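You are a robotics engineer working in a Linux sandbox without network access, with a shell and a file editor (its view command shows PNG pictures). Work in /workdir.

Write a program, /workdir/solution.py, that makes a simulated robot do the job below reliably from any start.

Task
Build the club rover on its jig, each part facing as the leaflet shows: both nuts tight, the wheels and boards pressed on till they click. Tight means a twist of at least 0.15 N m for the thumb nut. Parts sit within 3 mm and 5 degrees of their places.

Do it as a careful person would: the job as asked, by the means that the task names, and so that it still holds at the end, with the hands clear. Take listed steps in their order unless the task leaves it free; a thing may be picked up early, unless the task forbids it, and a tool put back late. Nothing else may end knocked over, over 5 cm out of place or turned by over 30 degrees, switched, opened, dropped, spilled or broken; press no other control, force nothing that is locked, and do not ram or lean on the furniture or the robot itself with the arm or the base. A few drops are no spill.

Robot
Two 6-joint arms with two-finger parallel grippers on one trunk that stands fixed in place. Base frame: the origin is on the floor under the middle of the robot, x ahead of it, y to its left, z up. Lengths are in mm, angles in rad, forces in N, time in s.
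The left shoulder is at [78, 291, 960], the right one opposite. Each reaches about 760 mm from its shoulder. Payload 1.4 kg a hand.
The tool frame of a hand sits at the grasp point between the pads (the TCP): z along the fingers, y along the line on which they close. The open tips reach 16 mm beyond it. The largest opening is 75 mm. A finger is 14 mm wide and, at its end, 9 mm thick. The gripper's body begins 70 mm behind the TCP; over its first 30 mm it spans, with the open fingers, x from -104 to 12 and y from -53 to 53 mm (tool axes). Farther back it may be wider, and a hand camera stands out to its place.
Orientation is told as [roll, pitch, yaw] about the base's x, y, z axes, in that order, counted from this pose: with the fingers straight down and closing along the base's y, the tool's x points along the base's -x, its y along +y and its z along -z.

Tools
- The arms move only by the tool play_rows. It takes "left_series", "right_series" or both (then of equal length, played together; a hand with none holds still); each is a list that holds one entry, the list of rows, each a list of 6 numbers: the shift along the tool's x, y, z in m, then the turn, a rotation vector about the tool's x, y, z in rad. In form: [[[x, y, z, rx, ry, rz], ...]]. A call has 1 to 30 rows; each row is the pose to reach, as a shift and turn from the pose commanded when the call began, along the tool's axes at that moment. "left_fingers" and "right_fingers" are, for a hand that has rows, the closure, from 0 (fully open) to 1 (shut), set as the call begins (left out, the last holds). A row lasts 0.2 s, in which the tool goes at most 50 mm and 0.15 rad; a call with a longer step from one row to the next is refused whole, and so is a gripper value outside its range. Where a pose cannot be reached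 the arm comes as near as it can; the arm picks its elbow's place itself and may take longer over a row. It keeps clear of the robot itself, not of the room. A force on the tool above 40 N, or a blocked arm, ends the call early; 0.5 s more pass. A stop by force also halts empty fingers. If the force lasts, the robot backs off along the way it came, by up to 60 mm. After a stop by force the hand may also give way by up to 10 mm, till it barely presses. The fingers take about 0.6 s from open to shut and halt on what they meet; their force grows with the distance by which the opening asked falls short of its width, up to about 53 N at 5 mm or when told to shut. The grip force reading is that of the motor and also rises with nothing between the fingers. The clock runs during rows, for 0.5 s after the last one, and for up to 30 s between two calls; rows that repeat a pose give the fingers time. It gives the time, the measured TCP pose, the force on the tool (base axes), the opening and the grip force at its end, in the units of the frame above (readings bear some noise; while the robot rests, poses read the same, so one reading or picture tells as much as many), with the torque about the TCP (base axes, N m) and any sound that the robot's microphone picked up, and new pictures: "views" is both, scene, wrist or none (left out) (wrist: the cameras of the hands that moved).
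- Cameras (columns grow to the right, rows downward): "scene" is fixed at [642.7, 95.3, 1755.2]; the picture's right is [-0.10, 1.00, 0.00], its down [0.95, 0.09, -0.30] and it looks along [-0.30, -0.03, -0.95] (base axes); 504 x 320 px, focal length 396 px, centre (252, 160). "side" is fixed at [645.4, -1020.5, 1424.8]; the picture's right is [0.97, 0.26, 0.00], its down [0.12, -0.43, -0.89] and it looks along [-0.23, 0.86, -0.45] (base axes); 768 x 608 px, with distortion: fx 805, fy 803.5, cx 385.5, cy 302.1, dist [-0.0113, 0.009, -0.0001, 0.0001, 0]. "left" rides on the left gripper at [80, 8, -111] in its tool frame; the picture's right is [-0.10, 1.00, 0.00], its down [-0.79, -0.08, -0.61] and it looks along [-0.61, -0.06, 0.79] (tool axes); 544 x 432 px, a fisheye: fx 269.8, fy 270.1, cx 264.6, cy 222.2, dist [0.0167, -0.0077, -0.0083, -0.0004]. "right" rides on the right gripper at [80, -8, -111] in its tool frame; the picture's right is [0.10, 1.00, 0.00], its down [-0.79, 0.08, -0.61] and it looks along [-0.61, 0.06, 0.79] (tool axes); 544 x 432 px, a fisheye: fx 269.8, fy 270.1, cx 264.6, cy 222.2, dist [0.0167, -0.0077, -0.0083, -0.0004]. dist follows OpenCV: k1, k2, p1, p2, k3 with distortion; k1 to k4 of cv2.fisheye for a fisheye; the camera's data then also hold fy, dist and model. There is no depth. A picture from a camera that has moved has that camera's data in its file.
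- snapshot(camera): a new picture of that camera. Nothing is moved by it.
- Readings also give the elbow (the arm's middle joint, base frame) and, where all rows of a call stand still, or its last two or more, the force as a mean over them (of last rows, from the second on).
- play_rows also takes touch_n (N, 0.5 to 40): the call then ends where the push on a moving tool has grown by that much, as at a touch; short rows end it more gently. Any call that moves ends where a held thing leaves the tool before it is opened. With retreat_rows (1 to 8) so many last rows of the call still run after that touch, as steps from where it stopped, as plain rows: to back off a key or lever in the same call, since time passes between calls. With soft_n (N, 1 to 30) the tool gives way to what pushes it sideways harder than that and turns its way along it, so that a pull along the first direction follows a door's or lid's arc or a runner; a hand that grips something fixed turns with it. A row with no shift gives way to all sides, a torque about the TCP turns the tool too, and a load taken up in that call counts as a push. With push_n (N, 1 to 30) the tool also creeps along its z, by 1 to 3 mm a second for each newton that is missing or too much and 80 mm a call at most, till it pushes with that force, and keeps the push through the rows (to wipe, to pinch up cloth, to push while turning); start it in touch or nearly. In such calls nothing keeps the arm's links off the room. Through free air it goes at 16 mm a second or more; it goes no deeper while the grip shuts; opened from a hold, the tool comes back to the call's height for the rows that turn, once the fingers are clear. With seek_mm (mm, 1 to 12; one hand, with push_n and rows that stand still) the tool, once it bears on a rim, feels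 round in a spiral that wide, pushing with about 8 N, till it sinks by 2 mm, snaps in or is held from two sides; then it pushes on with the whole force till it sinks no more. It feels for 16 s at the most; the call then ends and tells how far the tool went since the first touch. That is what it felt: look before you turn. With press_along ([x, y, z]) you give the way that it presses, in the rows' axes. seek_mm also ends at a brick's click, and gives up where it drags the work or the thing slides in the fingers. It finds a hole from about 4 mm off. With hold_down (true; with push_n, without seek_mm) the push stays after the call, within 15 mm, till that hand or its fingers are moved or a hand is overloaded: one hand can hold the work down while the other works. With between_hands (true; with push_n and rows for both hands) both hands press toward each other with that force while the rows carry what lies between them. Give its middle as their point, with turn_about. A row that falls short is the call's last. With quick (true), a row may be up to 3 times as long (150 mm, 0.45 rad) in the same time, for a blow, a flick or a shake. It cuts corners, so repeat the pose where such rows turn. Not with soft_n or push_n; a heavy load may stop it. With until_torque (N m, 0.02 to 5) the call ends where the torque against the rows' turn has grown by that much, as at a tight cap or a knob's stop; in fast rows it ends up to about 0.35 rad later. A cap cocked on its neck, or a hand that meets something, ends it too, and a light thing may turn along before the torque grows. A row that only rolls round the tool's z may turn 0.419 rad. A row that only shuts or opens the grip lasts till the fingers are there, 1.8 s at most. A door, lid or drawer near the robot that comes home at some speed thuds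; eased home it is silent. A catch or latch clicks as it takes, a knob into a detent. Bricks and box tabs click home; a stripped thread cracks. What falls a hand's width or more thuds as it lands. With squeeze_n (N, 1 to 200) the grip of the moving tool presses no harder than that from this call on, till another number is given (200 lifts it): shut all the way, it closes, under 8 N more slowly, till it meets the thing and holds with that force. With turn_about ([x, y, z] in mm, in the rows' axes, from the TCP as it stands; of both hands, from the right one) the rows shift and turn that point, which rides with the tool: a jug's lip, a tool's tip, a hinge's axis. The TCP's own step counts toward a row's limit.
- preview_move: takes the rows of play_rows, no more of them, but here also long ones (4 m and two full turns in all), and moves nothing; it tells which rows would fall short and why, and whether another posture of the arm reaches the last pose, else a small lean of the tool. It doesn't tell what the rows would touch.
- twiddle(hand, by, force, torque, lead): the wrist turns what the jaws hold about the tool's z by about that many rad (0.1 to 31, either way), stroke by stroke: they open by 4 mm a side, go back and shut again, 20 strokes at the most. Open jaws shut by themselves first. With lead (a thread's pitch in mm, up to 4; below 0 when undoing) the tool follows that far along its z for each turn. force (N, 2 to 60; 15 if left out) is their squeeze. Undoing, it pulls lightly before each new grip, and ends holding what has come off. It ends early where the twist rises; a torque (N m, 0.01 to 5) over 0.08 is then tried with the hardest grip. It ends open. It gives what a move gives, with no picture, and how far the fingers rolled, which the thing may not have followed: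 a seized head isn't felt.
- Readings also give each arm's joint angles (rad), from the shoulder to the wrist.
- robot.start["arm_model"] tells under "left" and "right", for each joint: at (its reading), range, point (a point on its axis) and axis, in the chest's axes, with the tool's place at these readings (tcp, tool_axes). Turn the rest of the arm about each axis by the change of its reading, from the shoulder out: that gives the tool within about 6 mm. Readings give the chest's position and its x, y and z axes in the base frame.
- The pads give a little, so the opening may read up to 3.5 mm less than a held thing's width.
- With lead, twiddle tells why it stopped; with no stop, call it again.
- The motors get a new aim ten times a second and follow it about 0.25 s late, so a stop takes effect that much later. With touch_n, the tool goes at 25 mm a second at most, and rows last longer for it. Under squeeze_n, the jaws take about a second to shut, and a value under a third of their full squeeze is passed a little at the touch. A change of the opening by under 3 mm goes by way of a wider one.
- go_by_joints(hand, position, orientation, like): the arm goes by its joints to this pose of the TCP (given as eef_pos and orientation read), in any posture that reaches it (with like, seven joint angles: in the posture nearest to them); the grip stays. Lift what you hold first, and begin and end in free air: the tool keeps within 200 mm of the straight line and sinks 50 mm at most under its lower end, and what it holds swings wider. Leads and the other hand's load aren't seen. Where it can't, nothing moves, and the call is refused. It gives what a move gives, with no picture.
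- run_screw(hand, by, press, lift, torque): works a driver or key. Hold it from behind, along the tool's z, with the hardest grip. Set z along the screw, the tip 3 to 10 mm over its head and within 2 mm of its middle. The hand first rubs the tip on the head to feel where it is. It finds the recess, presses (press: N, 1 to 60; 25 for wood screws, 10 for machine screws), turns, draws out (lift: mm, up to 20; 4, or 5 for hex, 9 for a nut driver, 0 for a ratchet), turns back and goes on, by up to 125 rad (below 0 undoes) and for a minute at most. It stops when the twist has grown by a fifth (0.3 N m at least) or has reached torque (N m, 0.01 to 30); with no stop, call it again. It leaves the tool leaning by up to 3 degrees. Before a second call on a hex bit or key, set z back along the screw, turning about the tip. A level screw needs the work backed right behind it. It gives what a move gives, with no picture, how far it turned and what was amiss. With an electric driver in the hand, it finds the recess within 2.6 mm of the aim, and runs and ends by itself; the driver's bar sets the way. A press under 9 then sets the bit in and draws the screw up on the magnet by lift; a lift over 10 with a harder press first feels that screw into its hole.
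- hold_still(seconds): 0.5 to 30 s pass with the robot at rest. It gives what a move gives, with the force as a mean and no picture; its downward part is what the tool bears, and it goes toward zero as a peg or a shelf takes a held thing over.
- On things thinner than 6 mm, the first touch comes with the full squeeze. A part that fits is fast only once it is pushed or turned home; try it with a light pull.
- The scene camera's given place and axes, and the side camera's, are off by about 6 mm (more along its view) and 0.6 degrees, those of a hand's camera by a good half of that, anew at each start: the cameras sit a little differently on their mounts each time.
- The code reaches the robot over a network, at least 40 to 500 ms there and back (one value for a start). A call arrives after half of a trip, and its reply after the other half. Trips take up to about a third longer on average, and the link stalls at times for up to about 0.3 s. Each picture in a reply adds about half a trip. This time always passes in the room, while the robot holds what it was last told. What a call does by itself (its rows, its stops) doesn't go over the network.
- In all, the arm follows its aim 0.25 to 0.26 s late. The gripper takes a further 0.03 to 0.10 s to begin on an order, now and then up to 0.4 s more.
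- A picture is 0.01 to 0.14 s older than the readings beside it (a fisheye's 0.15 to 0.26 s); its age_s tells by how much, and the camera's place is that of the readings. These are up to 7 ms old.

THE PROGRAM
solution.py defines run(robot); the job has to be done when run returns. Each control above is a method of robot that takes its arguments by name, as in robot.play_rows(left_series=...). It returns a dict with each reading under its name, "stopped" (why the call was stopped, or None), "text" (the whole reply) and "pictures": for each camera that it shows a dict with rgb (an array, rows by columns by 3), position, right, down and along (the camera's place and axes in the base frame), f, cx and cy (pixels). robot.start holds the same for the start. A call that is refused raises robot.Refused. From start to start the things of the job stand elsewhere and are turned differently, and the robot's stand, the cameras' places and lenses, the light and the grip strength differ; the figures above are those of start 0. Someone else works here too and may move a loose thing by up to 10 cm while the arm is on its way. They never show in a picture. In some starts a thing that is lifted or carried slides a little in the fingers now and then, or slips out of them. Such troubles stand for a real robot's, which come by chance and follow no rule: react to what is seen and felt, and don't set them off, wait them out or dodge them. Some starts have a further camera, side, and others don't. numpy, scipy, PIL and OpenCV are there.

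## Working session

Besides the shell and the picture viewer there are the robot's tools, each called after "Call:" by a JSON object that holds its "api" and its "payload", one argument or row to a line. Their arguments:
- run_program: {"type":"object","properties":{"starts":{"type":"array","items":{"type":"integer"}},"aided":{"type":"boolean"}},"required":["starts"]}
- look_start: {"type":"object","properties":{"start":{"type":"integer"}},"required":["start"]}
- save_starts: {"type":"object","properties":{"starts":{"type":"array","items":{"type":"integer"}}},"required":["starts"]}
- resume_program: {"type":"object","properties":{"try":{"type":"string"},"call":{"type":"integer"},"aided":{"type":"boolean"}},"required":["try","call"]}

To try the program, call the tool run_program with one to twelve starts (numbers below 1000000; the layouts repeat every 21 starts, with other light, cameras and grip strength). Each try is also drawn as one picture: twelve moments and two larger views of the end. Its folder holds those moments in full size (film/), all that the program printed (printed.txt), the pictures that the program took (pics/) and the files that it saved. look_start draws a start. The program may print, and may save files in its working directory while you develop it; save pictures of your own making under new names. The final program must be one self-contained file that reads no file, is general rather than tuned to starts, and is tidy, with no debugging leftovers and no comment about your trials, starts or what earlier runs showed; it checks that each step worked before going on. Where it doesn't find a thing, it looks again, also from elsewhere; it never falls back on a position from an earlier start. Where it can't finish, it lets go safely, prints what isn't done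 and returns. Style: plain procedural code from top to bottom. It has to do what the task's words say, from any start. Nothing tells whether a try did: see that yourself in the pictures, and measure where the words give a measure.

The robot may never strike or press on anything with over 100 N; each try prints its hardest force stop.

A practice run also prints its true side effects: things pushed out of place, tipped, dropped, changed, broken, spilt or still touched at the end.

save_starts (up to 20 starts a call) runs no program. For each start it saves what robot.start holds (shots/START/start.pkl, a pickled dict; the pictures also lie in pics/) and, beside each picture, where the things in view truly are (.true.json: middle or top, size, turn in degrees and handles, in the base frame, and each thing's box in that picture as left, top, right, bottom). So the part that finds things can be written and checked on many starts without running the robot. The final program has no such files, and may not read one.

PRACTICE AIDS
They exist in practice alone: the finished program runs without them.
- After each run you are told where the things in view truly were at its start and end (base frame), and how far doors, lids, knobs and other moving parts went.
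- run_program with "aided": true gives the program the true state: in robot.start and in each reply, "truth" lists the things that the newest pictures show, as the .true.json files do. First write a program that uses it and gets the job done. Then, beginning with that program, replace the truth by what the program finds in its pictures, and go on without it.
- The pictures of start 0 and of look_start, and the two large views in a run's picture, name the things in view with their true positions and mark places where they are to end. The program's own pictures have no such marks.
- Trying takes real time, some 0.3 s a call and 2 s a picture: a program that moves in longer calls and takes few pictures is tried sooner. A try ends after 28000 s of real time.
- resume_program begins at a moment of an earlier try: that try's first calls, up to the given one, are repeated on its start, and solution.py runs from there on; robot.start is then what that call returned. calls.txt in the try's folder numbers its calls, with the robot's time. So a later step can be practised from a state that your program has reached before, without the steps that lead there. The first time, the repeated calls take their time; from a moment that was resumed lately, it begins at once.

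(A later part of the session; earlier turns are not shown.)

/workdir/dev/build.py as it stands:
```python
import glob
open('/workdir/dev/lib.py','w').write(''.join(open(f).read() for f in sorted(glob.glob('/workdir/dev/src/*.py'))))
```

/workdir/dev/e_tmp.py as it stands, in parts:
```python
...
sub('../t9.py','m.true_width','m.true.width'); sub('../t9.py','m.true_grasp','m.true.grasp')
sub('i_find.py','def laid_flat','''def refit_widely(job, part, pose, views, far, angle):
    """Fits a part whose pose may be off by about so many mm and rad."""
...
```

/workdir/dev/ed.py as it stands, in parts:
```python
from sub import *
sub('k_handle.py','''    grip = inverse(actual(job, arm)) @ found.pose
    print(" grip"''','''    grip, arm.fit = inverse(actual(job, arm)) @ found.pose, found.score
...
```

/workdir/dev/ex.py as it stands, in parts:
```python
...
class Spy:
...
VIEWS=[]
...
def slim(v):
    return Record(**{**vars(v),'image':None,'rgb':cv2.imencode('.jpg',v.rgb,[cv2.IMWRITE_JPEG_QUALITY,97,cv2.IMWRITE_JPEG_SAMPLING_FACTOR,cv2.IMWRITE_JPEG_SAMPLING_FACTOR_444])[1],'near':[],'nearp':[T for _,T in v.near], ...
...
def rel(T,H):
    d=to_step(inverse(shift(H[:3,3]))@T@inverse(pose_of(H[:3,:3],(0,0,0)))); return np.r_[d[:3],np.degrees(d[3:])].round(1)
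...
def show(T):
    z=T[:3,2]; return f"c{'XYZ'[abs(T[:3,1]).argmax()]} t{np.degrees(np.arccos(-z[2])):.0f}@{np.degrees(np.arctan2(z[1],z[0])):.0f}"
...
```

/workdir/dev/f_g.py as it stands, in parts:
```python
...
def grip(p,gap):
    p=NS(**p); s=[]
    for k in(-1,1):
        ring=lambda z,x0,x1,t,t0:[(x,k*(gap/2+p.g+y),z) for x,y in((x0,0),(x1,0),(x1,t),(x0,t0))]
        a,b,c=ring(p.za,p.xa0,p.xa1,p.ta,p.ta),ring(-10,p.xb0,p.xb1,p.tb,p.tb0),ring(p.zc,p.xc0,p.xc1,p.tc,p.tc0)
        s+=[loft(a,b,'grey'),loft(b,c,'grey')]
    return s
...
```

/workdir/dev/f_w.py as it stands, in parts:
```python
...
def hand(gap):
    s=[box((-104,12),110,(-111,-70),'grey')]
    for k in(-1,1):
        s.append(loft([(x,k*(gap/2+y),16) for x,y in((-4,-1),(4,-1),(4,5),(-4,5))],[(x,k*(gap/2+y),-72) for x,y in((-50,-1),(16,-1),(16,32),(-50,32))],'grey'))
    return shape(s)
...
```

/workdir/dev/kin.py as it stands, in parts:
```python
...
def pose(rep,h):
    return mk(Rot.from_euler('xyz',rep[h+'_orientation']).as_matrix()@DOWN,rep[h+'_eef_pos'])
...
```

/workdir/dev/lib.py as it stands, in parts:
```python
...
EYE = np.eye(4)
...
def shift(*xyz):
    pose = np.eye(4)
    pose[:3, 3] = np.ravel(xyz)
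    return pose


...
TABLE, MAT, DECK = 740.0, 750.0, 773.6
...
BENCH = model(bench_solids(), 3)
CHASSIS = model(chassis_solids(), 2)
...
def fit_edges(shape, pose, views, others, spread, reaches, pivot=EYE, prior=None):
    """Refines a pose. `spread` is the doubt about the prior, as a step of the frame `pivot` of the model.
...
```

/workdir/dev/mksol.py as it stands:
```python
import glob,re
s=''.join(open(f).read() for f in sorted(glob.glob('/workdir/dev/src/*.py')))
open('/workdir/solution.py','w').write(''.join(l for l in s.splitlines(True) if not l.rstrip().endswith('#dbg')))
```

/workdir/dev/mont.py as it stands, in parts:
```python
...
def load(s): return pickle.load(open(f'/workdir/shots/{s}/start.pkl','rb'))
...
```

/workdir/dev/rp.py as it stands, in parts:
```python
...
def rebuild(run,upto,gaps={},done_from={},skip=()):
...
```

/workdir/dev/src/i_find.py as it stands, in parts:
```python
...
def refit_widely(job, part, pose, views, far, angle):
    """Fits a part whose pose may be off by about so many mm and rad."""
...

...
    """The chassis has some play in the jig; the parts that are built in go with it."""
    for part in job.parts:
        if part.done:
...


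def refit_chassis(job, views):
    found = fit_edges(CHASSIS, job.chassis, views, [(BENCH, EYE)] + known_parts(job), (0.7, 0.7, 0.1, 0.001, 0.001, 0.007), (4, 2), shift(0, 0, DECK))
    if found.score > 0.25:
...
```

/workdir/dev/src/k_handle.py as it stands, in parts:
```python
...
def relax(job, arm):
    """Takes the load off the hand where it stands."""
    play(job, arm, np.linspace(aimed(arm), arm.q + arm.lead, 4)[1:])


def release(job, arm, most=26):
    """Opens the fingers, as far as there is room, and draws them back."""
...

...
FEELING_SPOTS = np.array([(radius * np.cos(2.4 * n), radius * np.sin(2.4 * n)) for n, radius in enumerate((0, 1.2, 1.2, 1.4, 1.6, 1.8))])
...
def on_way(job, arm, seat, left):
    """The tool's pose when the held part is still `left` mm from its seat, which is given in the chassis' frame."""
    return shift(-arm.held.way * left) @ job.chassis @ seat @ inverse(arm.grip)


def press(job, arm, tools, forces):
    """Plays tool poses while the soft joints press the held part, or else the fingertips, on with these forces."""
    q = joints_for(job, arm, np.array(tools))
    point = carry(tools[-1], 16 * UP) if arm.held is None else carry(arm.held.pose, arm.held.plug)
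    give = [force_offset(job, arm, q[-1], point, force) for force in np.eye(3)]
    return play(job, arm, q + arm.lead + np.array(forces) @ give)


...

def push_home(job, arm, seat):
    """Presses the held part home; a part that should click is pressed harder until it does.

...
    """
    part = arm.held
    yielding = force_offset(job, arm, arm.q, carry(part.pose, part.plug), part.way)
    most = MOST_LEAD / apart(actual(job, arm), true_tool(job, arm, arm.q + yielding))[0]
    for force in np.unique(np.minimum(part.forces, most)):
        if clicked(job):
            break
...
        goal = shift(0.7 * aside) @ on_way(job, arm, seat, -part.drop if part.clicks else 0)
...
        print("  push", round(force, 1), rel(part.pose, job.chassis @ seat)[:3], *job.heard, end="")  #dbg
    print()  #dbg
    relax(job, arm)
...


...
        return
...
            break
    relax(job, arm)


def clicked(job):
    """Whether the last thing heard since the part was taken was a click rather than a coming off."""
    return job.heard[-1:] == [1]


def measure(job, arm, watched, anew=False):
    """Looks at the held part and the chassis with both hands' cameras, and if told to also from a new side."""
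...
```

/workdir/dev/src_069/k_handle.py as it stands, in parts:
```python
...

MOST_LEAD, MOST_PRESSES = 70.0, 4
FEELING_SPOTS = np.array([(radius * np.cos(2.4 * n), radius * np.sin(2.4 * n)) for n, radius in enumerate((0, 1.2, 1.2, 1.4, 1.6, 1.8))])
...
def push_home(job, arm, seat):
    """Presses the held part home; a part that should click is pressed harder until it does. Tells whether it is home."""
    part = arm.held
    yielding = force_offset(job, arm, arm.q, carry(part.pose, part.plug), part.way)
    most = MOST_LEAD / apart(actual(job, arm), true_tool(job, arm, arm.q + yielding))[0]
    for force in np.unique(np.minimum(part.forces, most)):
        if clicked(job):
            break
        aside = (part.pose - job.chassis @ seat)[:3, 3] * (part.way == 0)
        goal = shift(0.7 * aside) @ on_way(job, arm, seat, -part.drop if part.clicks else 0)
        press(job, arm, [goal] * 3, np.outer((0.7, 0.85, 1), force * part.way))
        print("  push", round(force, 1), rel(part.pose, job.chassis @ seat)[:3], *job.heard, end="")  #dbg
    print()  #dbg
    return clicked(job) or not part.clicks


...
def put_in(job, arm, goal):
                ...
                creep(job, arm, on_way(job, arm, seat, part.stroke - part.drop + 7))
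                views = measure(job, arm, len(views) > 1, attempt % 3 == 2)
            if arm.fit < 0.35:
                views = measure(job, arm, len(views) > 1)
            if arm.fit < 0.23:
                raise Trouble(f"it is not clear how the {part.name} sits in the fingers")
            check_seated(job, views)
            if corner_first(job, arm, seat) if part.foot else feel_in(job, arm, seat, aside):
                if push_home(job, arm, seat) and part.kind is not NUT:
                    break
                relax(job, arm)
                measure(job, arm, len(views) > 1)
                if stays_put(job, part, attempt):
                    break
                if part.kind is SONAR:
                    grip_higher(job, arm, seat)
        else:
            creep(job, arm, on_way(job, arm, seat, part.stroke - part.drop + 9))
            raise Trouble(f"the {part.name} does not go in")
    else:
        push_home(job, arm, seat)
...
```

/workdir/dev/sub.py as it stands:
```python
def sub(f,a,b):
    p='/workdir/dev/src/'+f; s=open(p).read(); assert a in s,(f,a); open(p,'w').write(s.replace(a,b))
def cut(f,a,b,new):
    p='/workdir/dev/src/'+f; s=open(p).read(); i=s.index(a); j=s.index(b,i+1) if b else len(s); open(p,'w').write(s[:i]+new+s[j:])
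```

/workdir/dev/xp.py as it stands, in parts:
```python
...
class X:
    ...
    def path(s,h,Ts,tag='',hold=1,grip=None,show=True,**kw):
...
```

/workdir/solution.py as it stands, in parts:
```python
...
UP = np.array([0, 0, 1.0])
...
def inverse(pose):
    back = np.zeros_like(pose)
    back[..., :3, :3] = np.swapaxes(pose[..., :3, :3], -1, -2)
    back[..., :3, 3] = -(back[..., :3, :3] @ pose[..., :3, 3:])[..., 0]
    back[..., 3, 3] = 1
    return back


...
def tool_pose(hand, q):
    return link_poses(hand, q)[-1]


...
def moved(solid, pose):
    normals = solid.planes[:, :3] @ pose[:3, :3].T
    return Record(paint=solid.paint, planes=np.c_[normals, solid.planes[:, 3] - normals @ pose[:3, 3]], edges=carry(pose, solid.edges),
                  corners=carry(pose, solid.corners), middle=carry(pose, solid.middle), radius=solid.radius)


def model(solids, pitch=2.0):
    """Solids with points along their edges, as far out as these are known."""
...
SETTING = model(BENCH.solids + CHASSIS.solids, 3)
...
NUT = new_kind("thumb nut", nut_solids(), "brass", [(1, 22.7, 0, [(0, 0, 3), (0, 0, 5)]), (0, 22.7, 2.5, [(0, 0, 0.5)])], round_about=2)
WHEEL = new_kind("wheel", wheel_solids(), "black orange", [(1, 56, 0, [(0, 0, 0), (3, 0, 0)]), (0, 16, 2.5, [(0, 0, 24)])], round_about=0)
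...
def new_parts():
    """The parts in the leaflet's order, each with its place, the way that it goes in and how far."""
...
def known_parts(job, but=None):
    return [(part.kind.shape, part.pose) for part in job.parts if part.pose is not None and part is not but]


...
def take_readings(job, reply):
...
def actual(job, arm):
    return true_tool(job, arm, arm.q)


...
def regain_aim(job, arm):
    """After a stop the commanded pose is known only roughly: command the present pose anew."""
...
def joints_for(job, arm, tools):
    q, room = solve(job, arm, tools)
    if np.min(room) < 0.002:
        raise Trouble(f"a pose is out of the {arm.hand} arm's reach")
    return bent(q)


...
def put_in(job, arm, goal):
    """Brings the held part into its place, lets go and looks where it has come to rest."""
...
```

```bash
cd /workdir/dev; export OMP_NUM_THREADS=1 OPENBLAS_NUM_THREADS=1; cat > t7.py <<'E'
from rp import *
job,V=rebuild('069_start464',820,{},{0:67,1:123,2:150,3:186,4:303,5:463,6:489,7:549,8:595,9:640,10:657},skip=(60,460))
pickle.dump((job,{i:slim(v) for i,v in V.items() if i>460}),open('r464.pkl','wb'))
print()
for i,v in V.items():
    if i<460 or not v.sure: continue
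    oth=[(BENCH,EYE)]+[(p.kind.shape,p.home) for p,at in zip(job.parts,(0,0,0,0,0,0,489,549,595,640,657)) if i>=at]
    ch=fit_edges(CHASSIS,EYE,[v],oth,(3,3,2,.03,.03,.04),(10,6,3,2),shift(0,0,DECK))
    ch0=fit_edges(CHASSIS,EYE,[v],oth,(0.7,0.7,0.1,0.001,0.001,0.007),(4,2),shift(0,0,DECK))
    print(i,v.hand[0],v.call,rel(ch.pose@shift(0,0,DECK),shift(0,0,DECK)),round(ch.score,2),round(ch0.score,2),ch.count)
E
timeout 400 python3 t7.py
```

```text
mount True
mount True
leaflet [-60. 185.] 4 3.76 0.42
 [anew 0.3 0.3 1051 [ 0.46 -0.1  -2.16  0.   -0.   -0.  ]] [anew 0.3 0.3 1967 [-0.16 -2.78 -0.76 -0.01  0.    0.  ]] [anew 0.3 0.3 1971 [ 0.78  0.71 -0.16  0.   -0.   -0.  ]] [anew 0.22 0.28 760 [-1.3   0.96  2.59  0.03 -0.01  0.05]] [anew 0.31 0.31 1876 [ 0.36 -0.2  -0.46 -0.   -0.   -0.  ]] [anew 0.3 0.36 606 [-3.61 -0.27  3.77  0.03  0.    0.04]] [anew 0.17 0.17 1264 [ 0.98  1.05 -0.36 -0.    0.    0.  ]] [anew 0.13 0.13 1295 [ 3.83 -0.29  0.06 -0.   -0.01  0.  ]] [anew 0.25 0.24 915 [ 1.34  0.32 -0.7  -0.    0.   -0.  ]] [anew 0.29 0.29 748 [ 0.94  0.46 -0.73 -0.    0.   -0.  ]] [anew 0.27 0.28 738 [-0.24  0.26  0.71  0.   -0.   -0.  ]] [anew 0.31 0.3 856 [-0.14  0.27  0.94  0.   -0.   -0.  ]]
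461 r 410 [-0.3  0.1 -0.1 -0.1 -0.1  0.1] 0.45 0.45 583
463 l 412 [ 0.6  0.3 -0.8 -0.1  0.2 -0. ] 0.61 0.61 716
465 l 414 [ 0.2 -1.   0.1  0.   0.6  0.2] 0.57 0.56 27
474 l 423 [ 0.  -0.4 -0.8 -0.1 -0.   0.1] 0.65 0.63 184
476 r 425 [-0.1 -0.  -0.   0.2  0.   0.2] 0.61 0.61 783
489 l 437 [ 0.2 -0.2 -0.4 -0.4 -0.3 -0.3] 0.68 0.67 392
490 r 438 [ 0.2  0.3 -0.2  0.1 -0.1 -0.4] 0.6 0.6 777
493 r 441 [ 0.4 -0.5 -0.1 -0.6 -0.8 -0.4] 0.49 0.45 82
499 r 447 [ 0.2 -0.5 -1.  -0.  -0.9 -0.4] 0.69 0.67 197
501 l 449 [ 0.3 -0.2  0.4 -0.   0.3 -0.5] 0.61 0.61 793
514 r 462 [-0.7  0.8  2.2 -0.  -3.4  2.6] 0.61 0.47 367
515 l 463 [-1.2  1.9  3.  -0.1 -2.9  2.4] 0.63 0.54 735
517 r 465 [ 2.6  0.2  0.4 -0.2 -2.   0.7] 0.72 0.23 296
518 l 466 [ 0.2  0.1  1.5  0.1 -1.9  0.8] 0.63 0.58 788
528 r 475 [-0.9  1.3  3.  -0.1 -4.2  3.2] 0.61 0.44 416
529 l 476 [-1.7  2.3  3.8 -0.1 -3.7  3. ] 0.61 0.4 729
531 r 478 [ 0.8  0.6  0.7  0.  -2.2  1.5] 0.65 0.59 317
532 l 479 [-0.4  0.7  1.5  0.1 -1.7  1.6] 0.61 0.57 784
534 l 481 [-0.2  0.5  1.2 -0.1 -1.8  1.4] 0.53 0.49 696
549 r 496 [-1.1  0.8  1.3  0.1 -2.4  3. ] 0.65 0.61 523
550 l 497 [-1.8  1.3  1.6 -0.4 -1.7  2.4] 0.53 0.47 681
552 r 499 [ 1.6  1.7  1.2 -1.1 -2.   1.9] 0.44 0.26 111
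559 r 506 [-1.3  2.7  1.2  0.2 -2.1  2.7] 0.41 0.2 654
562 l 508 [-0.9  1.7  1.6 -0.1 -1.6  2.4] 0.39 0.35 647
569 r 515 [-1.2  3.   1.5  0.4 -2.2  2.9] 0.38 0.19 640
570 l 516 [-0.8  2.5  2.   0.6 -1.8  2.7] 0.35 0.29 635
572 r 518 [0. 0. 0. 0. 0. 0.] 0.0 0.0 0
582 l 528 [ 0.   4.   1.1  1.2 -1.5  3.1] 0.21 0.17 659
595 r 541 [ 0.4  2.3  1.6  0.2 -1.8  2.6] 0.38 0.22 413
596 l 542 [-0.3  3.6  1.1  1.1 -1.6  3. ] 0.32 0.25 430
598 r 544 [0. 0. 0. 0. 0. 0.] 0.0 0.0 0
608 r 553 [-0.9  1.8  2.1  0.7 -1.7  2.6] 0.24 0.15 291
624 l 569 [-0.7  3.5  1.5  0.5 -2.4  2.4] 0.22 0.12 309
628 r 573 [-1.3  3.   3.2  2.2 -2.8  2. ] 0.25 0.14 345
640 l 584 [-1.4  2.2  1.9  0.3 -1.5  3. ] 0.4 0.17 325
641 r 585 [-1.7  3.5  2.4  1.5 -1.9  1.8] 0.34 0.2 224
643 l 587 [-1.8  2.5  2.2  0.3 -1.5  3.1] 0.39 0.15 321
644 r 588 [-2.   4.9  1.8  1.8 -2.1  1.6] 0.38 0.2 204
657 l 601 [-1.2  2.3  2.1  0.3 -1.6  2.8] 0.44 0.32 281
658 r 602 [-0.9  2.5  2.5  0.9 -2.7  2.7] 0.33 0.19 277
```

```bash
cd /workdir/dev; export OMP_NUM_THREADS=1 OPENBLAS_NUM_THREADS=1; cp ../solution.py solution_069.py; cp -r src src_069; sed -n 1,19p ex.py; sed -n 34,39p ex.py; cat full.py; python3 - <<'E'
from sub import *
cut('i_find.py','def refit_chassis(job, views):',None,'''def note_chassis(job, pose):
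    """The chassis has some play in the jig; the parts that are built in go with it."""
    for part in job.parts:
        if part.done:
            part.pose = pose @ inverse(job.chassis) @ part.pose
    job.chassis = pose
    job.setting = model(BENCH.solids + [moved(solid, pose) for solid in CHASSIS.solids], 3)


def refit_chassis(job, views):
    found = fit_edges(CHASSIS, job.chassis, views, [(BENCH, EYE)] + known_parts(job), (0.7, 0.7, 0.1, 0.001, 0.001, 0.007), (4, 2), shift(0, 0, DECK))
    if found.score > 0.25:
        note_chassis(job, found.pose)
''')
sub('k_handle.py','''    """Presses the held part home; a part that should click is pressed harder until it does. Tells whether it is home."""''',
'''    """Presses the held part home; a part that should click is pressed harder until it does.

    A wheel is pressed down as well, or the chassis would tip up.
    """''')
sub('k_handle.py','''        aside = (part.pose - job.chassis @ seat)[:3, 3] * (part.way == 0)
        goal = shift(0.7 * aside) @ on_way(job, arm, seat, -part.drop if part.clicks else 0)
        press(job, arm, [goal] * 3, np.outer((0.7, 0.85, 1), force * part.way))
        print("  push", round(force, 1), rel(part.pose, job.chassis @ seat)[:3], *job.heard, end="")  #dbg
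    print()  #dbg
    return clicked(job) or not part.clicks
''','''        aside = np.minimum((part.pose - job.chassis @ seat)[:3, 3] * (part.way == 0), (9, 9, 0))
        down = (1 + force / 5) * (part.kind is WHEEL)
        if getattr(job, "old", 0): aside, down = (part.pose - job.chassis @ seat)[:3, 3] * (part.way == 0), -job.old + 1  #dbg
        goal = shift(0.7 * aside) @ on_way(job, arm, seat, -part.drop if part.clicks else 0)
        press(job, arm, [goal] * 3, np.outer((0.7, 0.85, 1), force * part.way - down * UP))
        print("  push", round(force, 1), rel(part.pose, job.chassis @ seat)[:3], *job.heard, end="")  #dbg
    print()  #dbg
    relax(job, arm)
    if part.kind is WHEEL:
        set_chassis_down(job, arm, seat)


def set_chassis_down(job, arm, seat):
    """If the held wheel stands too high, the chassis rides on the jig's stops. Leads it back by that wheel till it drops in."""
    part, lead = arm.held, np.zeros(3)
    print("  relaxed", rel(part.pose, seat), end="")  #dbg
    if (part.pose - seat)[2, 3] < RIDING:
        return
    note_chassis(job, EYE)
    for spot in FEELING_SPOTS[[0, 0, 0, 1, 2, 3, 4, 5]]:
        goal = shift(*spot, 0) @ on_way(job, arm, seat, 0 if clicked(job) else 3)
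        lead = np.clip(lead + 0.5 * (goal - actual(job, arm))[:3, 3] * (1, 1, 0), -6, 6)
        press(job, arm, [shift(lead) @ goal] * 4, [-UP] * 4)
        print("  back", rel(part.pose, seat), lead.round(1), *job.heard)  #dbg
        if (part.pose - seat)[2, 3] < RIDING - 1.5:
            break
    relax(job, arm)
''')
sub('k_handle.py','MOST_LEAD, MOST_PRESSES = 70.0, 4','MOST_LEAD, MOST_PRESSES, RIDING = 70.0, 4, 2.5')
sub('k_handle.py','''                if push_home(job, arm, seat) and part.kind is not NUT:
                    break
                relax(job, arm)
                measure(job, arm, len(views) > 1)
''','''                push_home(job, arm, seat)
                if clicked(job) if part.clicks else part.kind is not NUT:
                    break
                measure(job, arm, len(views) > 1)
''')
sub('k_handle.py','''        push_home(job, arm, seat)
    relax(job, arm)
    release(job, arm)
''','''        push_home(job, arm, seat)
    release(job, arm)
''')
E
grep -n "refit_chassis" src/*.py; python3 build.py
cat > t8.py <<'E'
from rp import *
job,V=rebuild('069_start464',501,{(493,501,'right'):55},{0:67,1:123,2:150,3:186,4:303,5:463,6:489},skip=(60,440))
arm=job.arms['right']; p=job.parts[7]
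f=refit_widely(job,p,shift(15,0,0)@p.home,[V[499],V[501]],2,.04)
print(f.score,rel(f.pose,p.home)); arm.grip=inverse(actual(job,arm))@f.pose; p.pose=f.pose; arm.width=56
print(show(actual(job,arm)),arm.grip.round(1))
pickle.dump(dict(jig=job.jig,leaflet=job.leaflet,arms={h:dict(vars(a)) for h,a in job.arms.items()}),open('s464.pkl','wb'))
E
timeout 300 python3 t8.py
```

```text
# experiment helpers: truth-aided starts and logging
from dv import *
import lib, time
class Spy:
    def __init__(s,r): s.r=r; s.start=r.start; s.Refused=r.Refused; s.last=r.start; s.n=0; s.loud=True
    def __getattr__(s,name):
        def f(**k):
            rep=getattr(s.r,name)(**k); s.n+=1
            if name!='snapshot':
                s.last=rep
                extra=[l for l in rep['text'].split('\n') if l and not l.startswith(('left_','right_','chest','time','stops so far','left joints','right joints','truth'))]
                if extra and s.loud: print(' >>',s.n,[e[:150] for e in extra],end=' ')
            return rep
        return f
VIEWS=[]
_hv=lib.hand_view
def hv(job,arm,p):
    v=_hv(job,arm,p); v.tool=actual(job,arm); v.gap=arm.gap; v.q=arm.q; v.call=job.robot.n; v.ogap=job.arms[OTHER[arm.hand]].gap; v.chassis=job.chassis; v.parts=[(p.name,p.pose) for p in job.parts]; VIEWS.append(v); return v
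lib.hand_view=hv
def wrench(job,arm):
    r=job.robot.last; R=job.jig[:3,:3].T; return np.r_[R@np.array(r.get(arm.hand+'_mean force',r[arm.hand+'_wrist_force'])),R@np.array(r[arm.hand+'_wrist_torque'])]
def ckpt(job,name):
    d=dict(leaflet=job.leaflet,jig=job.jig,chassis=job.chassis,setting=job.setting,n=job.robot.n,parts=[{k:[slim(x) for x in v] if k=='views' else v for k,v in vars(p).items() if k in('pose','done','tries','fast','spot','views','plain','origin','turns')} for p in job.parts],
      arms={h:{**vars(a),'held':None if a.held is None else [p is a.held for p in job.parts].index(True)} for h,a in job.arms.items()})
    pickle.dump(d,open(f'ck_{name}.pkl','wb')); print('CKPT',name,job.robot.n,'t',job.robot.last['time_s'])
import sys; sys.path.insert(0,'/workdir/dev')
from ex import *
import contextlib
lib.TRIES=12
def run(robot):
    with open('log.txt','w') as f, contextlib.redirect_stdout(f): job=trial(robot,range(11))
    print([p.name for p in job.parts if not p.done])
src/i_find.py:86:def refit_chassis(job, views):
src/k_handle.py:307:    refit_chassis(job, views)
src/k_handle.py:377:        refit_chassis(job, views)
src/l_turn.py:73:    refit_chassis(job, [look(job, arm)])
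src/l_turn.py:89:    refit_chassis(job, views)
mount True
mount True
leaflet [-60. 185.] 4 3.76 0.42
 [anew 0.3 0.3 1051 [ 0.46 -0.1  -2.16  0.   -0.   -0.  ]]0.6370764481905262 [22.6 -1.  -6.9  0.  -0.4 -0.6]
cY t15@108 [[-1.  -0.   0.1  5.6]
 [ 0.   1.   0.2  0.2]
 [-0.1  0.2 -1.  10.5]
 [ 0.   0.   0.   1. ]]
```

```bash
cd /workdir/dev; cat > res464.py <<'E'
import sys; sys.path.insert(0,'/workdir/dev')
from ex import *
OLD=1
def run(robot):
    d=pickle.load(open('/workdir/dev/s464.pkl','rb'))
    job=Record(robot=Spy(robot),heard=[],clicks=1,jig=d['jig'],chassis=EYE,setting=SETTING,parts=new_parts(),arms={h:Record(**a) for h,a in d['arms'].items()},leaflet=d['leaflet'],old=OLD)
    for n,p in enumerate(job.parts[:7]): p.pose=p.home; p.done=True; p.fast=n>3
    p=job.parts[7]; arm=job.arms['right']; arm.held=p
    take_readings(job,job.robot.hold_still(seconds=0.5))
    p.origin=p.pose
    arm.q=joints_for(job,arm,shift(0,0,7)@actual(job,arm))
    for a in job.arms.values(): regain_aim(job,a)
    print(rel(p.pose,p.home))
    try: lib.put_in(job,arm,p.home)
    except Trouble as t: print(t)
    print(p.done,job.robot.n)
    for v in VIEWS:
        oth=[(BENCH,EYE)]+[(q.kind.shape,q.home) for q in job.parts[:7]]
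        ch=fit_edges(CHASSIS,EYE,[v],oth,(3,3,2,.03,.03,.04),(10,6,3,2),shift(0,0,DECK))
        print(v.hand[0],v.call,rel(ch.pose@shift(0,0,DECK),shift(0,0,DECK)),round(ch.score,2))
E
cp res464.py ../solution.py
export OMP_NUM_THREADS=1 OPENBLAS_NUM_THREADS=1
python3 - <<'E'
# dry check with a fake robot that just follows its commands
import sys; sys.path.insert(0,'/workdir/dev')
from ex import *
d=pickle.load(open('/workdir/dev/s464.pkl','rb'))
job=Record(robot=None,heard=[],clicks=1,jig=d['jig'],chassis=EYE,setting=SETTING,parts=new_parts(),arms={h:Record(**a) for h,a in d['arms'].items()},leaflet=d['leaflet'],old=1)
for n,p in enumerate(job.parts[:7]): p.pose=p.home; p.done=True; p.fast=n>3
p=job.parts[7]; arm=job.arms['right']; arm.held=p
def play(job,arm,path,gap=None,**o):
    arm.q=np.array(path)[-1]; arm.aim=tool_pose(arm.hand,arm.q); p.pose=actual(job,arm)@arm.grip
lib.play=play
play(job,arm,[joints_for(job,arm,shift(7,0,0)@p.home@inverse(arm.grip))])
lib.push_home(job,arm,p.home)
job.old=0
play(job,arm,[joints_for(job,arm,shift(7,0,0)@p.home@inverse(arm.grip))])
lib.push_home(job,arm,p.home)
play(job,arm,[joints_for(job,arm,shift(-4,6,4)@p.home@inverse(arm.grip))])
lib.set_chassis_down(job,arm,p.home)
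E
```

```text
  push 2.0 [-13.3  -1.    4.2]  push 3.5 [-23.   -2.7  10.3]  push 5.0 [-32.5  -5.   17.9]  push 7.0 [-44.9  -8.6  27.5]
  relaxed [-44.9  -8.6  27.5   1.3   6.8   4.5]  back [11.9  0.5 -5.9 -0.8 -0.9 -0. ] [6.  4.1 0. ]
  push 2.0 [-10.5  -6.2  -3.7]  push 3.5 [-19.1 -12.3  -4.8]  push 5.0 [-27.6 -18.3  -4. ]  push 7.0 [-38.6 -25.   -1. ]
  relaxed [-38.6 -25.   -1.   -0.7   5.3   4.1]  relaxed [-4.  6.  4. -0. -0. -0.]  back [ 8.7 -7.1 -5.8 -1.  -0.6 -0. ] [ 3.5 -3.   0. ]
```

```bash
cd /workdir/dev; python3 - <<'E'
from sub import *
sub('k_handle.py','FEELING_SPOTS[[0, 0, 0, 1, 2, 3, 4, 5]]:\n        goal','FEELING_SPOTS[[0, 0, 0, 0, 1, 2, 3, 4, 5, 0]]:\n        goal')
sub('k_handle.py','lead + 0.5 * (goal - actual(job, arm))[:3, 3] * (1, 1, 0), -6, 6)','lead + 0.6 * (goal - actual(job, arm))[:3, 3] * (1, 1, 0), -14, 14)')
E
python3 build.py
```

```text
(no output)
```

Call:
{"api": "resume_program", "payload": {
  "try": "069_start464",
  "call": 448
}}

```text
start 464: the program ran to its end; ended at 1310 s after 145 calls; force stops 0; side effects: rv wheel r is still touched; picture: runs/070_start464/film.png
truly, at the start (base frame, mm): battery holder middle [597.0, 331.0, 760.0], turned 14.0 degrees; gear motor middle [451.0, 136.0, 761.0], turned 84.0 degrees; gear motor middle [450.0, -177.0, 761.0], turned 96.0 degrees; motor clamp middle [446.0, 240.0, 762.0], turned -90.0 degrees; thumb nut middle [367.0, 11.0, 757.0], turned 96.0 degrees; thumb nut middle [525.0, 365.0, 747.0], turned -70.0 degrees; drive wheel middle [590.0, 140.0, 778.0], turned 180.0 degrees; drive wheel middle [590.0, -180.0, 778.0], turned 0.0 degrees; controller board middle [363.0, -268.0, 762.0], turned -73.0 degrees; line sensor middle [425.0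, -361.0, 762.0], turned -46.0 degrees; sonar module middle [559.0, -425.0, 747.0], turned -5.0 degrees; knurled nut middle [619.0, -445.0, 757.0], turned 180.0 degrees; yellow banana plug middle [620.0, 424.0, 746.0], turned -95.0 degrees; yellow banana plug middle [620.0, 464.0, 746.0], turned 91.0 degrees; red banana plug middle [620.0, 400.0, 746.0], turned 117.0 degrees; black banana plug middle [620.0, 488.0, 746.0], turned 112.0 degrees
truly, at the end (base frame, mm): battery holder middle [587.0, -12.0, 786.0], turned 93.0 degrees; gear motor middle [583.0, 41.0, 785.0], turned 90.0 degrees; gear motor middle [588.0, -65.0, 789.0], turned -90.0 degrees; motor clamp middle [595.0, -11.0, 802.0], turned -86.0 degrees; thumb nut middle [596.0, -37.0, 816.0], turned 57.0 degrees; thumb nut middle [701.0, 34.0, 752.0], turned 6.0 degrees; drive wheel middle [604.0, 144.0, 778.0], turned 0.0 degrees; drive wheel middle [596.0, -103.0, 781.0], turned 1.0 degrees; controller board middle [374.0, -264.0, 762.0], turned -73.0 degrees; line sensor middle [436.0, -358.0, 762.0], turned -46.0 degrees; sonar module middle [559.0, -425.0, 747.0], turned -5.0 degrees; green work board middle [528.0, -16.0, 757.0], turned -90.0 degrees; rover chassis middle [539.0, -15.0, 789.0], turned -87.0 degrees; rover leaflet middle [815.0, 44.0, 873.0], turned -89.0 degrees; knurled nut middle [619.0, -445.0, 757.0], turned 180.0 degrees; repair board middle [801.0, -505.0, 745.0], turned 0.0 degrees
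8.5  2.  19.9  0.6  2.1  0.3]  back [10.4 -2.3  1.1 -0.4 -0.1 -0.3] [ 6.7 -1.2  0. ]
  back [ 7.3  0.4  1.1 -0.2 -0.1 -0.2] [2.3 0.2 0. ]
  back [ 5.1 -0.4  1.3 -0.2 -0.  -0. ] [-0.3 -0.   0. ]
  back [ 3.8 -0.1  1.1 -0.2 -0.  -0. ] [-1.6  0.2  0. ]
  back [ 1.9  1.7  1.8 -0.2  0.   0.1] [-2.6  0.7  0. ]
  back [ 4.5 -5.9 -7.3 -1.5 -0.3  0. ] [-1.8 -1.1  0. ]
 [anew 0.24 0.29 1841 [ -6.1   -4.4  -11.98  -0.01   0.01  -0.  ]] grip 0.35 406 [ 0.   0.   0.1 -0.   0.2 -0. ]
  stays [8.4 6.  0.2]
 [anew 0.24 0.29 1835 [ -6.82  -4.44 -11.11  -0.01   0.01  -0.  ]] grip 0.39 456 [-0.  -0.  -0.  -0.1 -0.3  0. ]
  hover [10.4  2.3  1.3  0.4  0.   0.2]  [-2.9  3.   5.5]  True
  push 2.0 [-4.   3.   8.8]  push 3.5 [-5.2  3.4  9.6]  push 5.0 [-7.2  3.6 11.8]  push 7.0 [-9.6  3.8 14.2]
  relaxed [-5.7  4.  12.1  0.4  1.1  0.1]  back [  8.6  -9.8 -10.3  -1.9  -0.4   0.1] [ 5.1 -2.4  0. ]
 [anew 0.24 0.28 1832 [ -5.74  -4.48 -12.46  -0.01   0.     0.  ]] grip 0.35 419 [ 0.1  0.  -0.1 -0.1 -0.  -0.2]
  stays [10.9 14.7  0.6]
the right wheel does not go in
False 145
r 5 [-0.5 -0.3  0.2 -0.4 -2.2  2.7] 0.49
l 7 [-4.6 -6.5  2.1  0.1 -0.9  3.2] 0.27
r 17 [-1.2  5.3 -0.8 -1.2 -2.5  2.9] 0.58
l 18 [-2.3  9.4  3.   1.8 -1.   2.9] 0.44
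r 20 [-0.6  0.5 -0.4 -0.4 -2.4  2.7] 0.48
l 21 [-2.3  4.3  5.9  9.   1.   3.5] 0.31
r 33 [-0.6  0.1 -0.1 -0.1 -2.5  2.8] 0.49
l 34 [-1.9 12.1  2.1 -0.3 -1.4  3. ] 0.55
r 36 [-0.7  0.3  0.1  0.1 -2.2  2.9] 0.49
l 37 [-2.  10.9  1.8 -0.4 -1.2  3.2] 0.58
l 39 [-3.2  5.6  1.1  0.7 -1.6  3.8] 0.25
r 52 [-0.7 -0.4 -0.3 -0.2 -2.7  3. ] 0.47
l 53 [-2.7  5.4  0.8  0.5 -1.7  3.7] 0.23
r 55 [-0.7 -0.3  0.4 -0.1 -2.1  3. ] 0.51
l 56 [-2.6  5.5  0.8  0.2 -1.7  3.5] 0.24
r 69 [-0.7 -0.4  0.2  0.2 -2.4  3. ] 0.49
l 70 [-3.3  5.7  1.5  0.5 -1.6  3.7] 0.23
r 72 [-0.5 -0.   0.2 -0.1 -2.2  2.9] 0.49
l 73 [-2.7  5.5  0.9  0.5 -1.8  3.7] 0.25
r 86 [-0.6 -0.2 -0.4  0.1 -2.8  3. ] 0.52
l 87 [-2.9  5.5  1.3  0.3 -1.7  3.6] 0.24
r 89 [-0.6 -0.2  0.5  0.2 -2.3  3.1] 0.52
l 90 [-2.3  5.4  0.8  0.8 -1.8  4.1] 0.24
l 92 [-3.7 -1.5  3.2  1.3 -1.2  3.6] 0.29
r 105 [-0.9  4.9 -0.6 -0.8 -2.7  2.8] 0.59
l 106 [-4.4  4.5  5.3  8.   0.2  3.4] 0.28
r 109 [-0.4  0.   0.2 -0.4 -2.3  2.8] 0.52
l 110 [-4.7  4.5  5.6  8.   1.1  3.8] 0.28
r 126 [-0.7  2.6  0.   1.7 -2.9  3.2] 0.49
l 127 [-4.3 -3.2  2.3  0.1 -1.5  3.3] 0.28
r 129 [-0.5  0.1  0.4  0.1 -2.2  3. ] 0.5
l 130 [-4.5 -2.2  2.5  0.7 -1.5  3.4] 0.28
r 143 [-0.5 -0.4 -0.5 -0.2 -2.7  2.8] 0.49
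l 144 [-4.6 -2.3  2.4  0.6 -1.6  3.4] 0.28
```

```bash
cd /workdir/dev; export OMP_NUM_THREADS=1 OPENBLAS_NUM_THREADS=1; python3 - <<'E'
from sub import *
sub('k_handle.py','down = (1 + force / 5) * (part.kind is WHEEL)','down = (1.5 + force / 4) * (part.kind is WHEEL)')
cut('k_handle.py','        if getattr(job, "old", 0)','        goal = shift(0.7 * aside)','')
cut('k_handle.py','def set_chassis_down(job, arm, seat):','def clicked(job):','''def set_chassis_down(job, arm, seat):
    """If the held wheel stands too high, the chassis rides on the jig's stops. Leads it back by that wheel till it drops in."""
    part, lead = arm.held, 0.0
    if (part.pose - seat)[2, 3] < RIDING:
        return
    note_chassis(job, EYE)
    for aside in (0, 0, 0, -1, -1, 1, 1, -2, 2):
        lead = np.clip(lead + 0.6 * (aside - (part.pose - seat)[1, 3]), -14, 14)
        press(job, arm, [shift(0, lead, 0) @ on_way(job, arm, seat, 0 if clicked(job) else 3)] * 4, [-UP] * 4)
        print("  back", rel(part.pose, seat), round(lead, 1), *job.heard)  #dbg
        if (part.pose - seat)[2, 3] < RIDING / 2:
            break
    relax(job, arm)


''')
E
python3 build.py; python3 mksol.py; cd ..; diff dev/solution_069.py solution.py; grep -c dbg solution.py
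python3 - <<'E'
import sys,pickle; sys.path.insert(0,'/workdir')
import solution as S
from solution import *
d=pickle.load(open('/workdir/dev/s464.pkl','rb'))
job=Record(robot=None,heard=[],clicks=1,jig=d['jig'],chassis=EYE,setting=SETTING,parts=new_parts(),arms={h:Record(**a) for h,a in d['arms'].items()},leaflet=d['leaflet'])
for p in job.parts[:7]: p.pose=p.home; p.done=True
p=job.parts[7]; arm=job.arms['right']; arm.held=p
def play(job,arm,path,gap=None,**o):
    arm.q=np.array(path)[-1]; arm.aim=tool_pose(arm.hand,arm.q); p.pose=actual(job,arm)@arm.grip; print((p.pose-p.home)[:3,3].round(1),end=' ')
S.play=play
play(job,arm,[joints_for(job,arm,shift(3,0,0)@p.home@inverse(arm.grip))]); S.push_home(job,arm,p.home); print()
play(job,arm,[joints_for(job,arm,shift(-4,6,4)@p.home@inverse(arm.grip))]); S.set_chassis_down(job,arm,p.home); print()
E
rm -rf __pycache__
```

```text
1309c1309
< def refit_chassis(job, views):
---
> def note_chassis(job, pose):
1310a1311,1318
>     for part in job.parts:
>         if part.done:
>             part.pose = pose @ inverse(job.chassis) @ part.pose
>     job.chassis = pose
>     job.setting = model(BENCH.solids + [moved(solid, pose) for solid in CHASSIS.solids], 3)
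> 
> 
> def refit_chassis(job, views):
1313,1318c1321
<         for part in job.parts:
<             if part.done:
<                 part.pose = found.pose @ inverse(job.chassis) @ part.pose
<         job.chassis = found.pose
<         job.setting = model(BENCH.solids + [moved(solid, found.pose) for solid in CHASSIS.solids], 3)
<     return found.score
---
>         note_chassis(job, found.pose)
2097c2100
< MOST_LEAD, MOST_PRESSES = 70.0, 4
---
> MOST_LEAD, MOST_PRESSES, RIDING = 70.0, 4, 2.5
2168c2171,2174
<     """Presses the held part home; a part that should click is pressed harder until it does. Tells whether it is home."""
---
>     """Presses the held part home; a part that should click is pressed harder until it does.
> 
>     A wheel is pressed down as well, or the chassis would tip up.
>     """
2175c2181,2182
<         aside = (part.pose - job.chassis @ seat)[:3, 3] * (part.way == 0)
---
>         aside = np.minimum((part.pose - job.chassis @ seat)[:3, 3] * (part.way == 0), (9, 9, 0))
>         down = (1.5 + force / 4) * (part.kind is WHEEL)
2177,2178c2184,2201
<         press(job, arm, [goal] * 3, np.outer((0.7, 0.85, 1), force * part.way))
<     return clicked(job) or not part.clicks
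---
>         press(job, arm, [goal] * 3, np.outer((0.7, 0.85, 1), force * part.way - down * UP))
>     relax(job, arm)
>     if part.kind is WHEEL:
>         set_chassis_down(job, arm, seat)
> 
> 
> def set_chassis_down(job, arm, seat):
>     """If the held wheel stands too high, the chassis rides on the jig's stops. Leads it back by that wheel till it drops in."""
>     part, lead = arm.held, 0.0
>     if (part.pose - seat)[2, 3] < RIDING:
>         return
>     note_chassis(job, EYE)
>     for aside in (0, 0, 0, -1, -1, 1, 1, -2, 2):
>         lead = np.clip(lead + 0.6 * (aside - (part.pose - seat)[1, 3]), -14, 14)
>         press(job, arm, [shift(0, lead, 0) @ on_way(job, arm, seat, 0 if clicked(job) else 3)] * 4, [-UP] * 4)
>         if (part.pose - seat)[2, 3] < RIDING / 2:
>             break
>     relax(job, arm)
2270c2293,2294
<                 if push_home(job, arm, seat) and part.kind is not NUT:
---
>                 push_home(job, arm, seat)
>                 if clicked(job) if part.clicks else part.kind is not NUT:
2272d2295
<                 relax(job, arm)
2283d2305
<     relax(job, arm)
0
[ 3. -0. -0.] [-9.2 -8.5 -7.1] [-17.6 -16.3 -10.9] [-25.8 -23.6 -12. ] [-36.4 -31.3 -10.9] [-36.4 -31.3 -10.9] 
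[-4.  6.  4.] [ 5.2 -7.7 -5.8] [ 5.2 -7.7 -5.8] 
```

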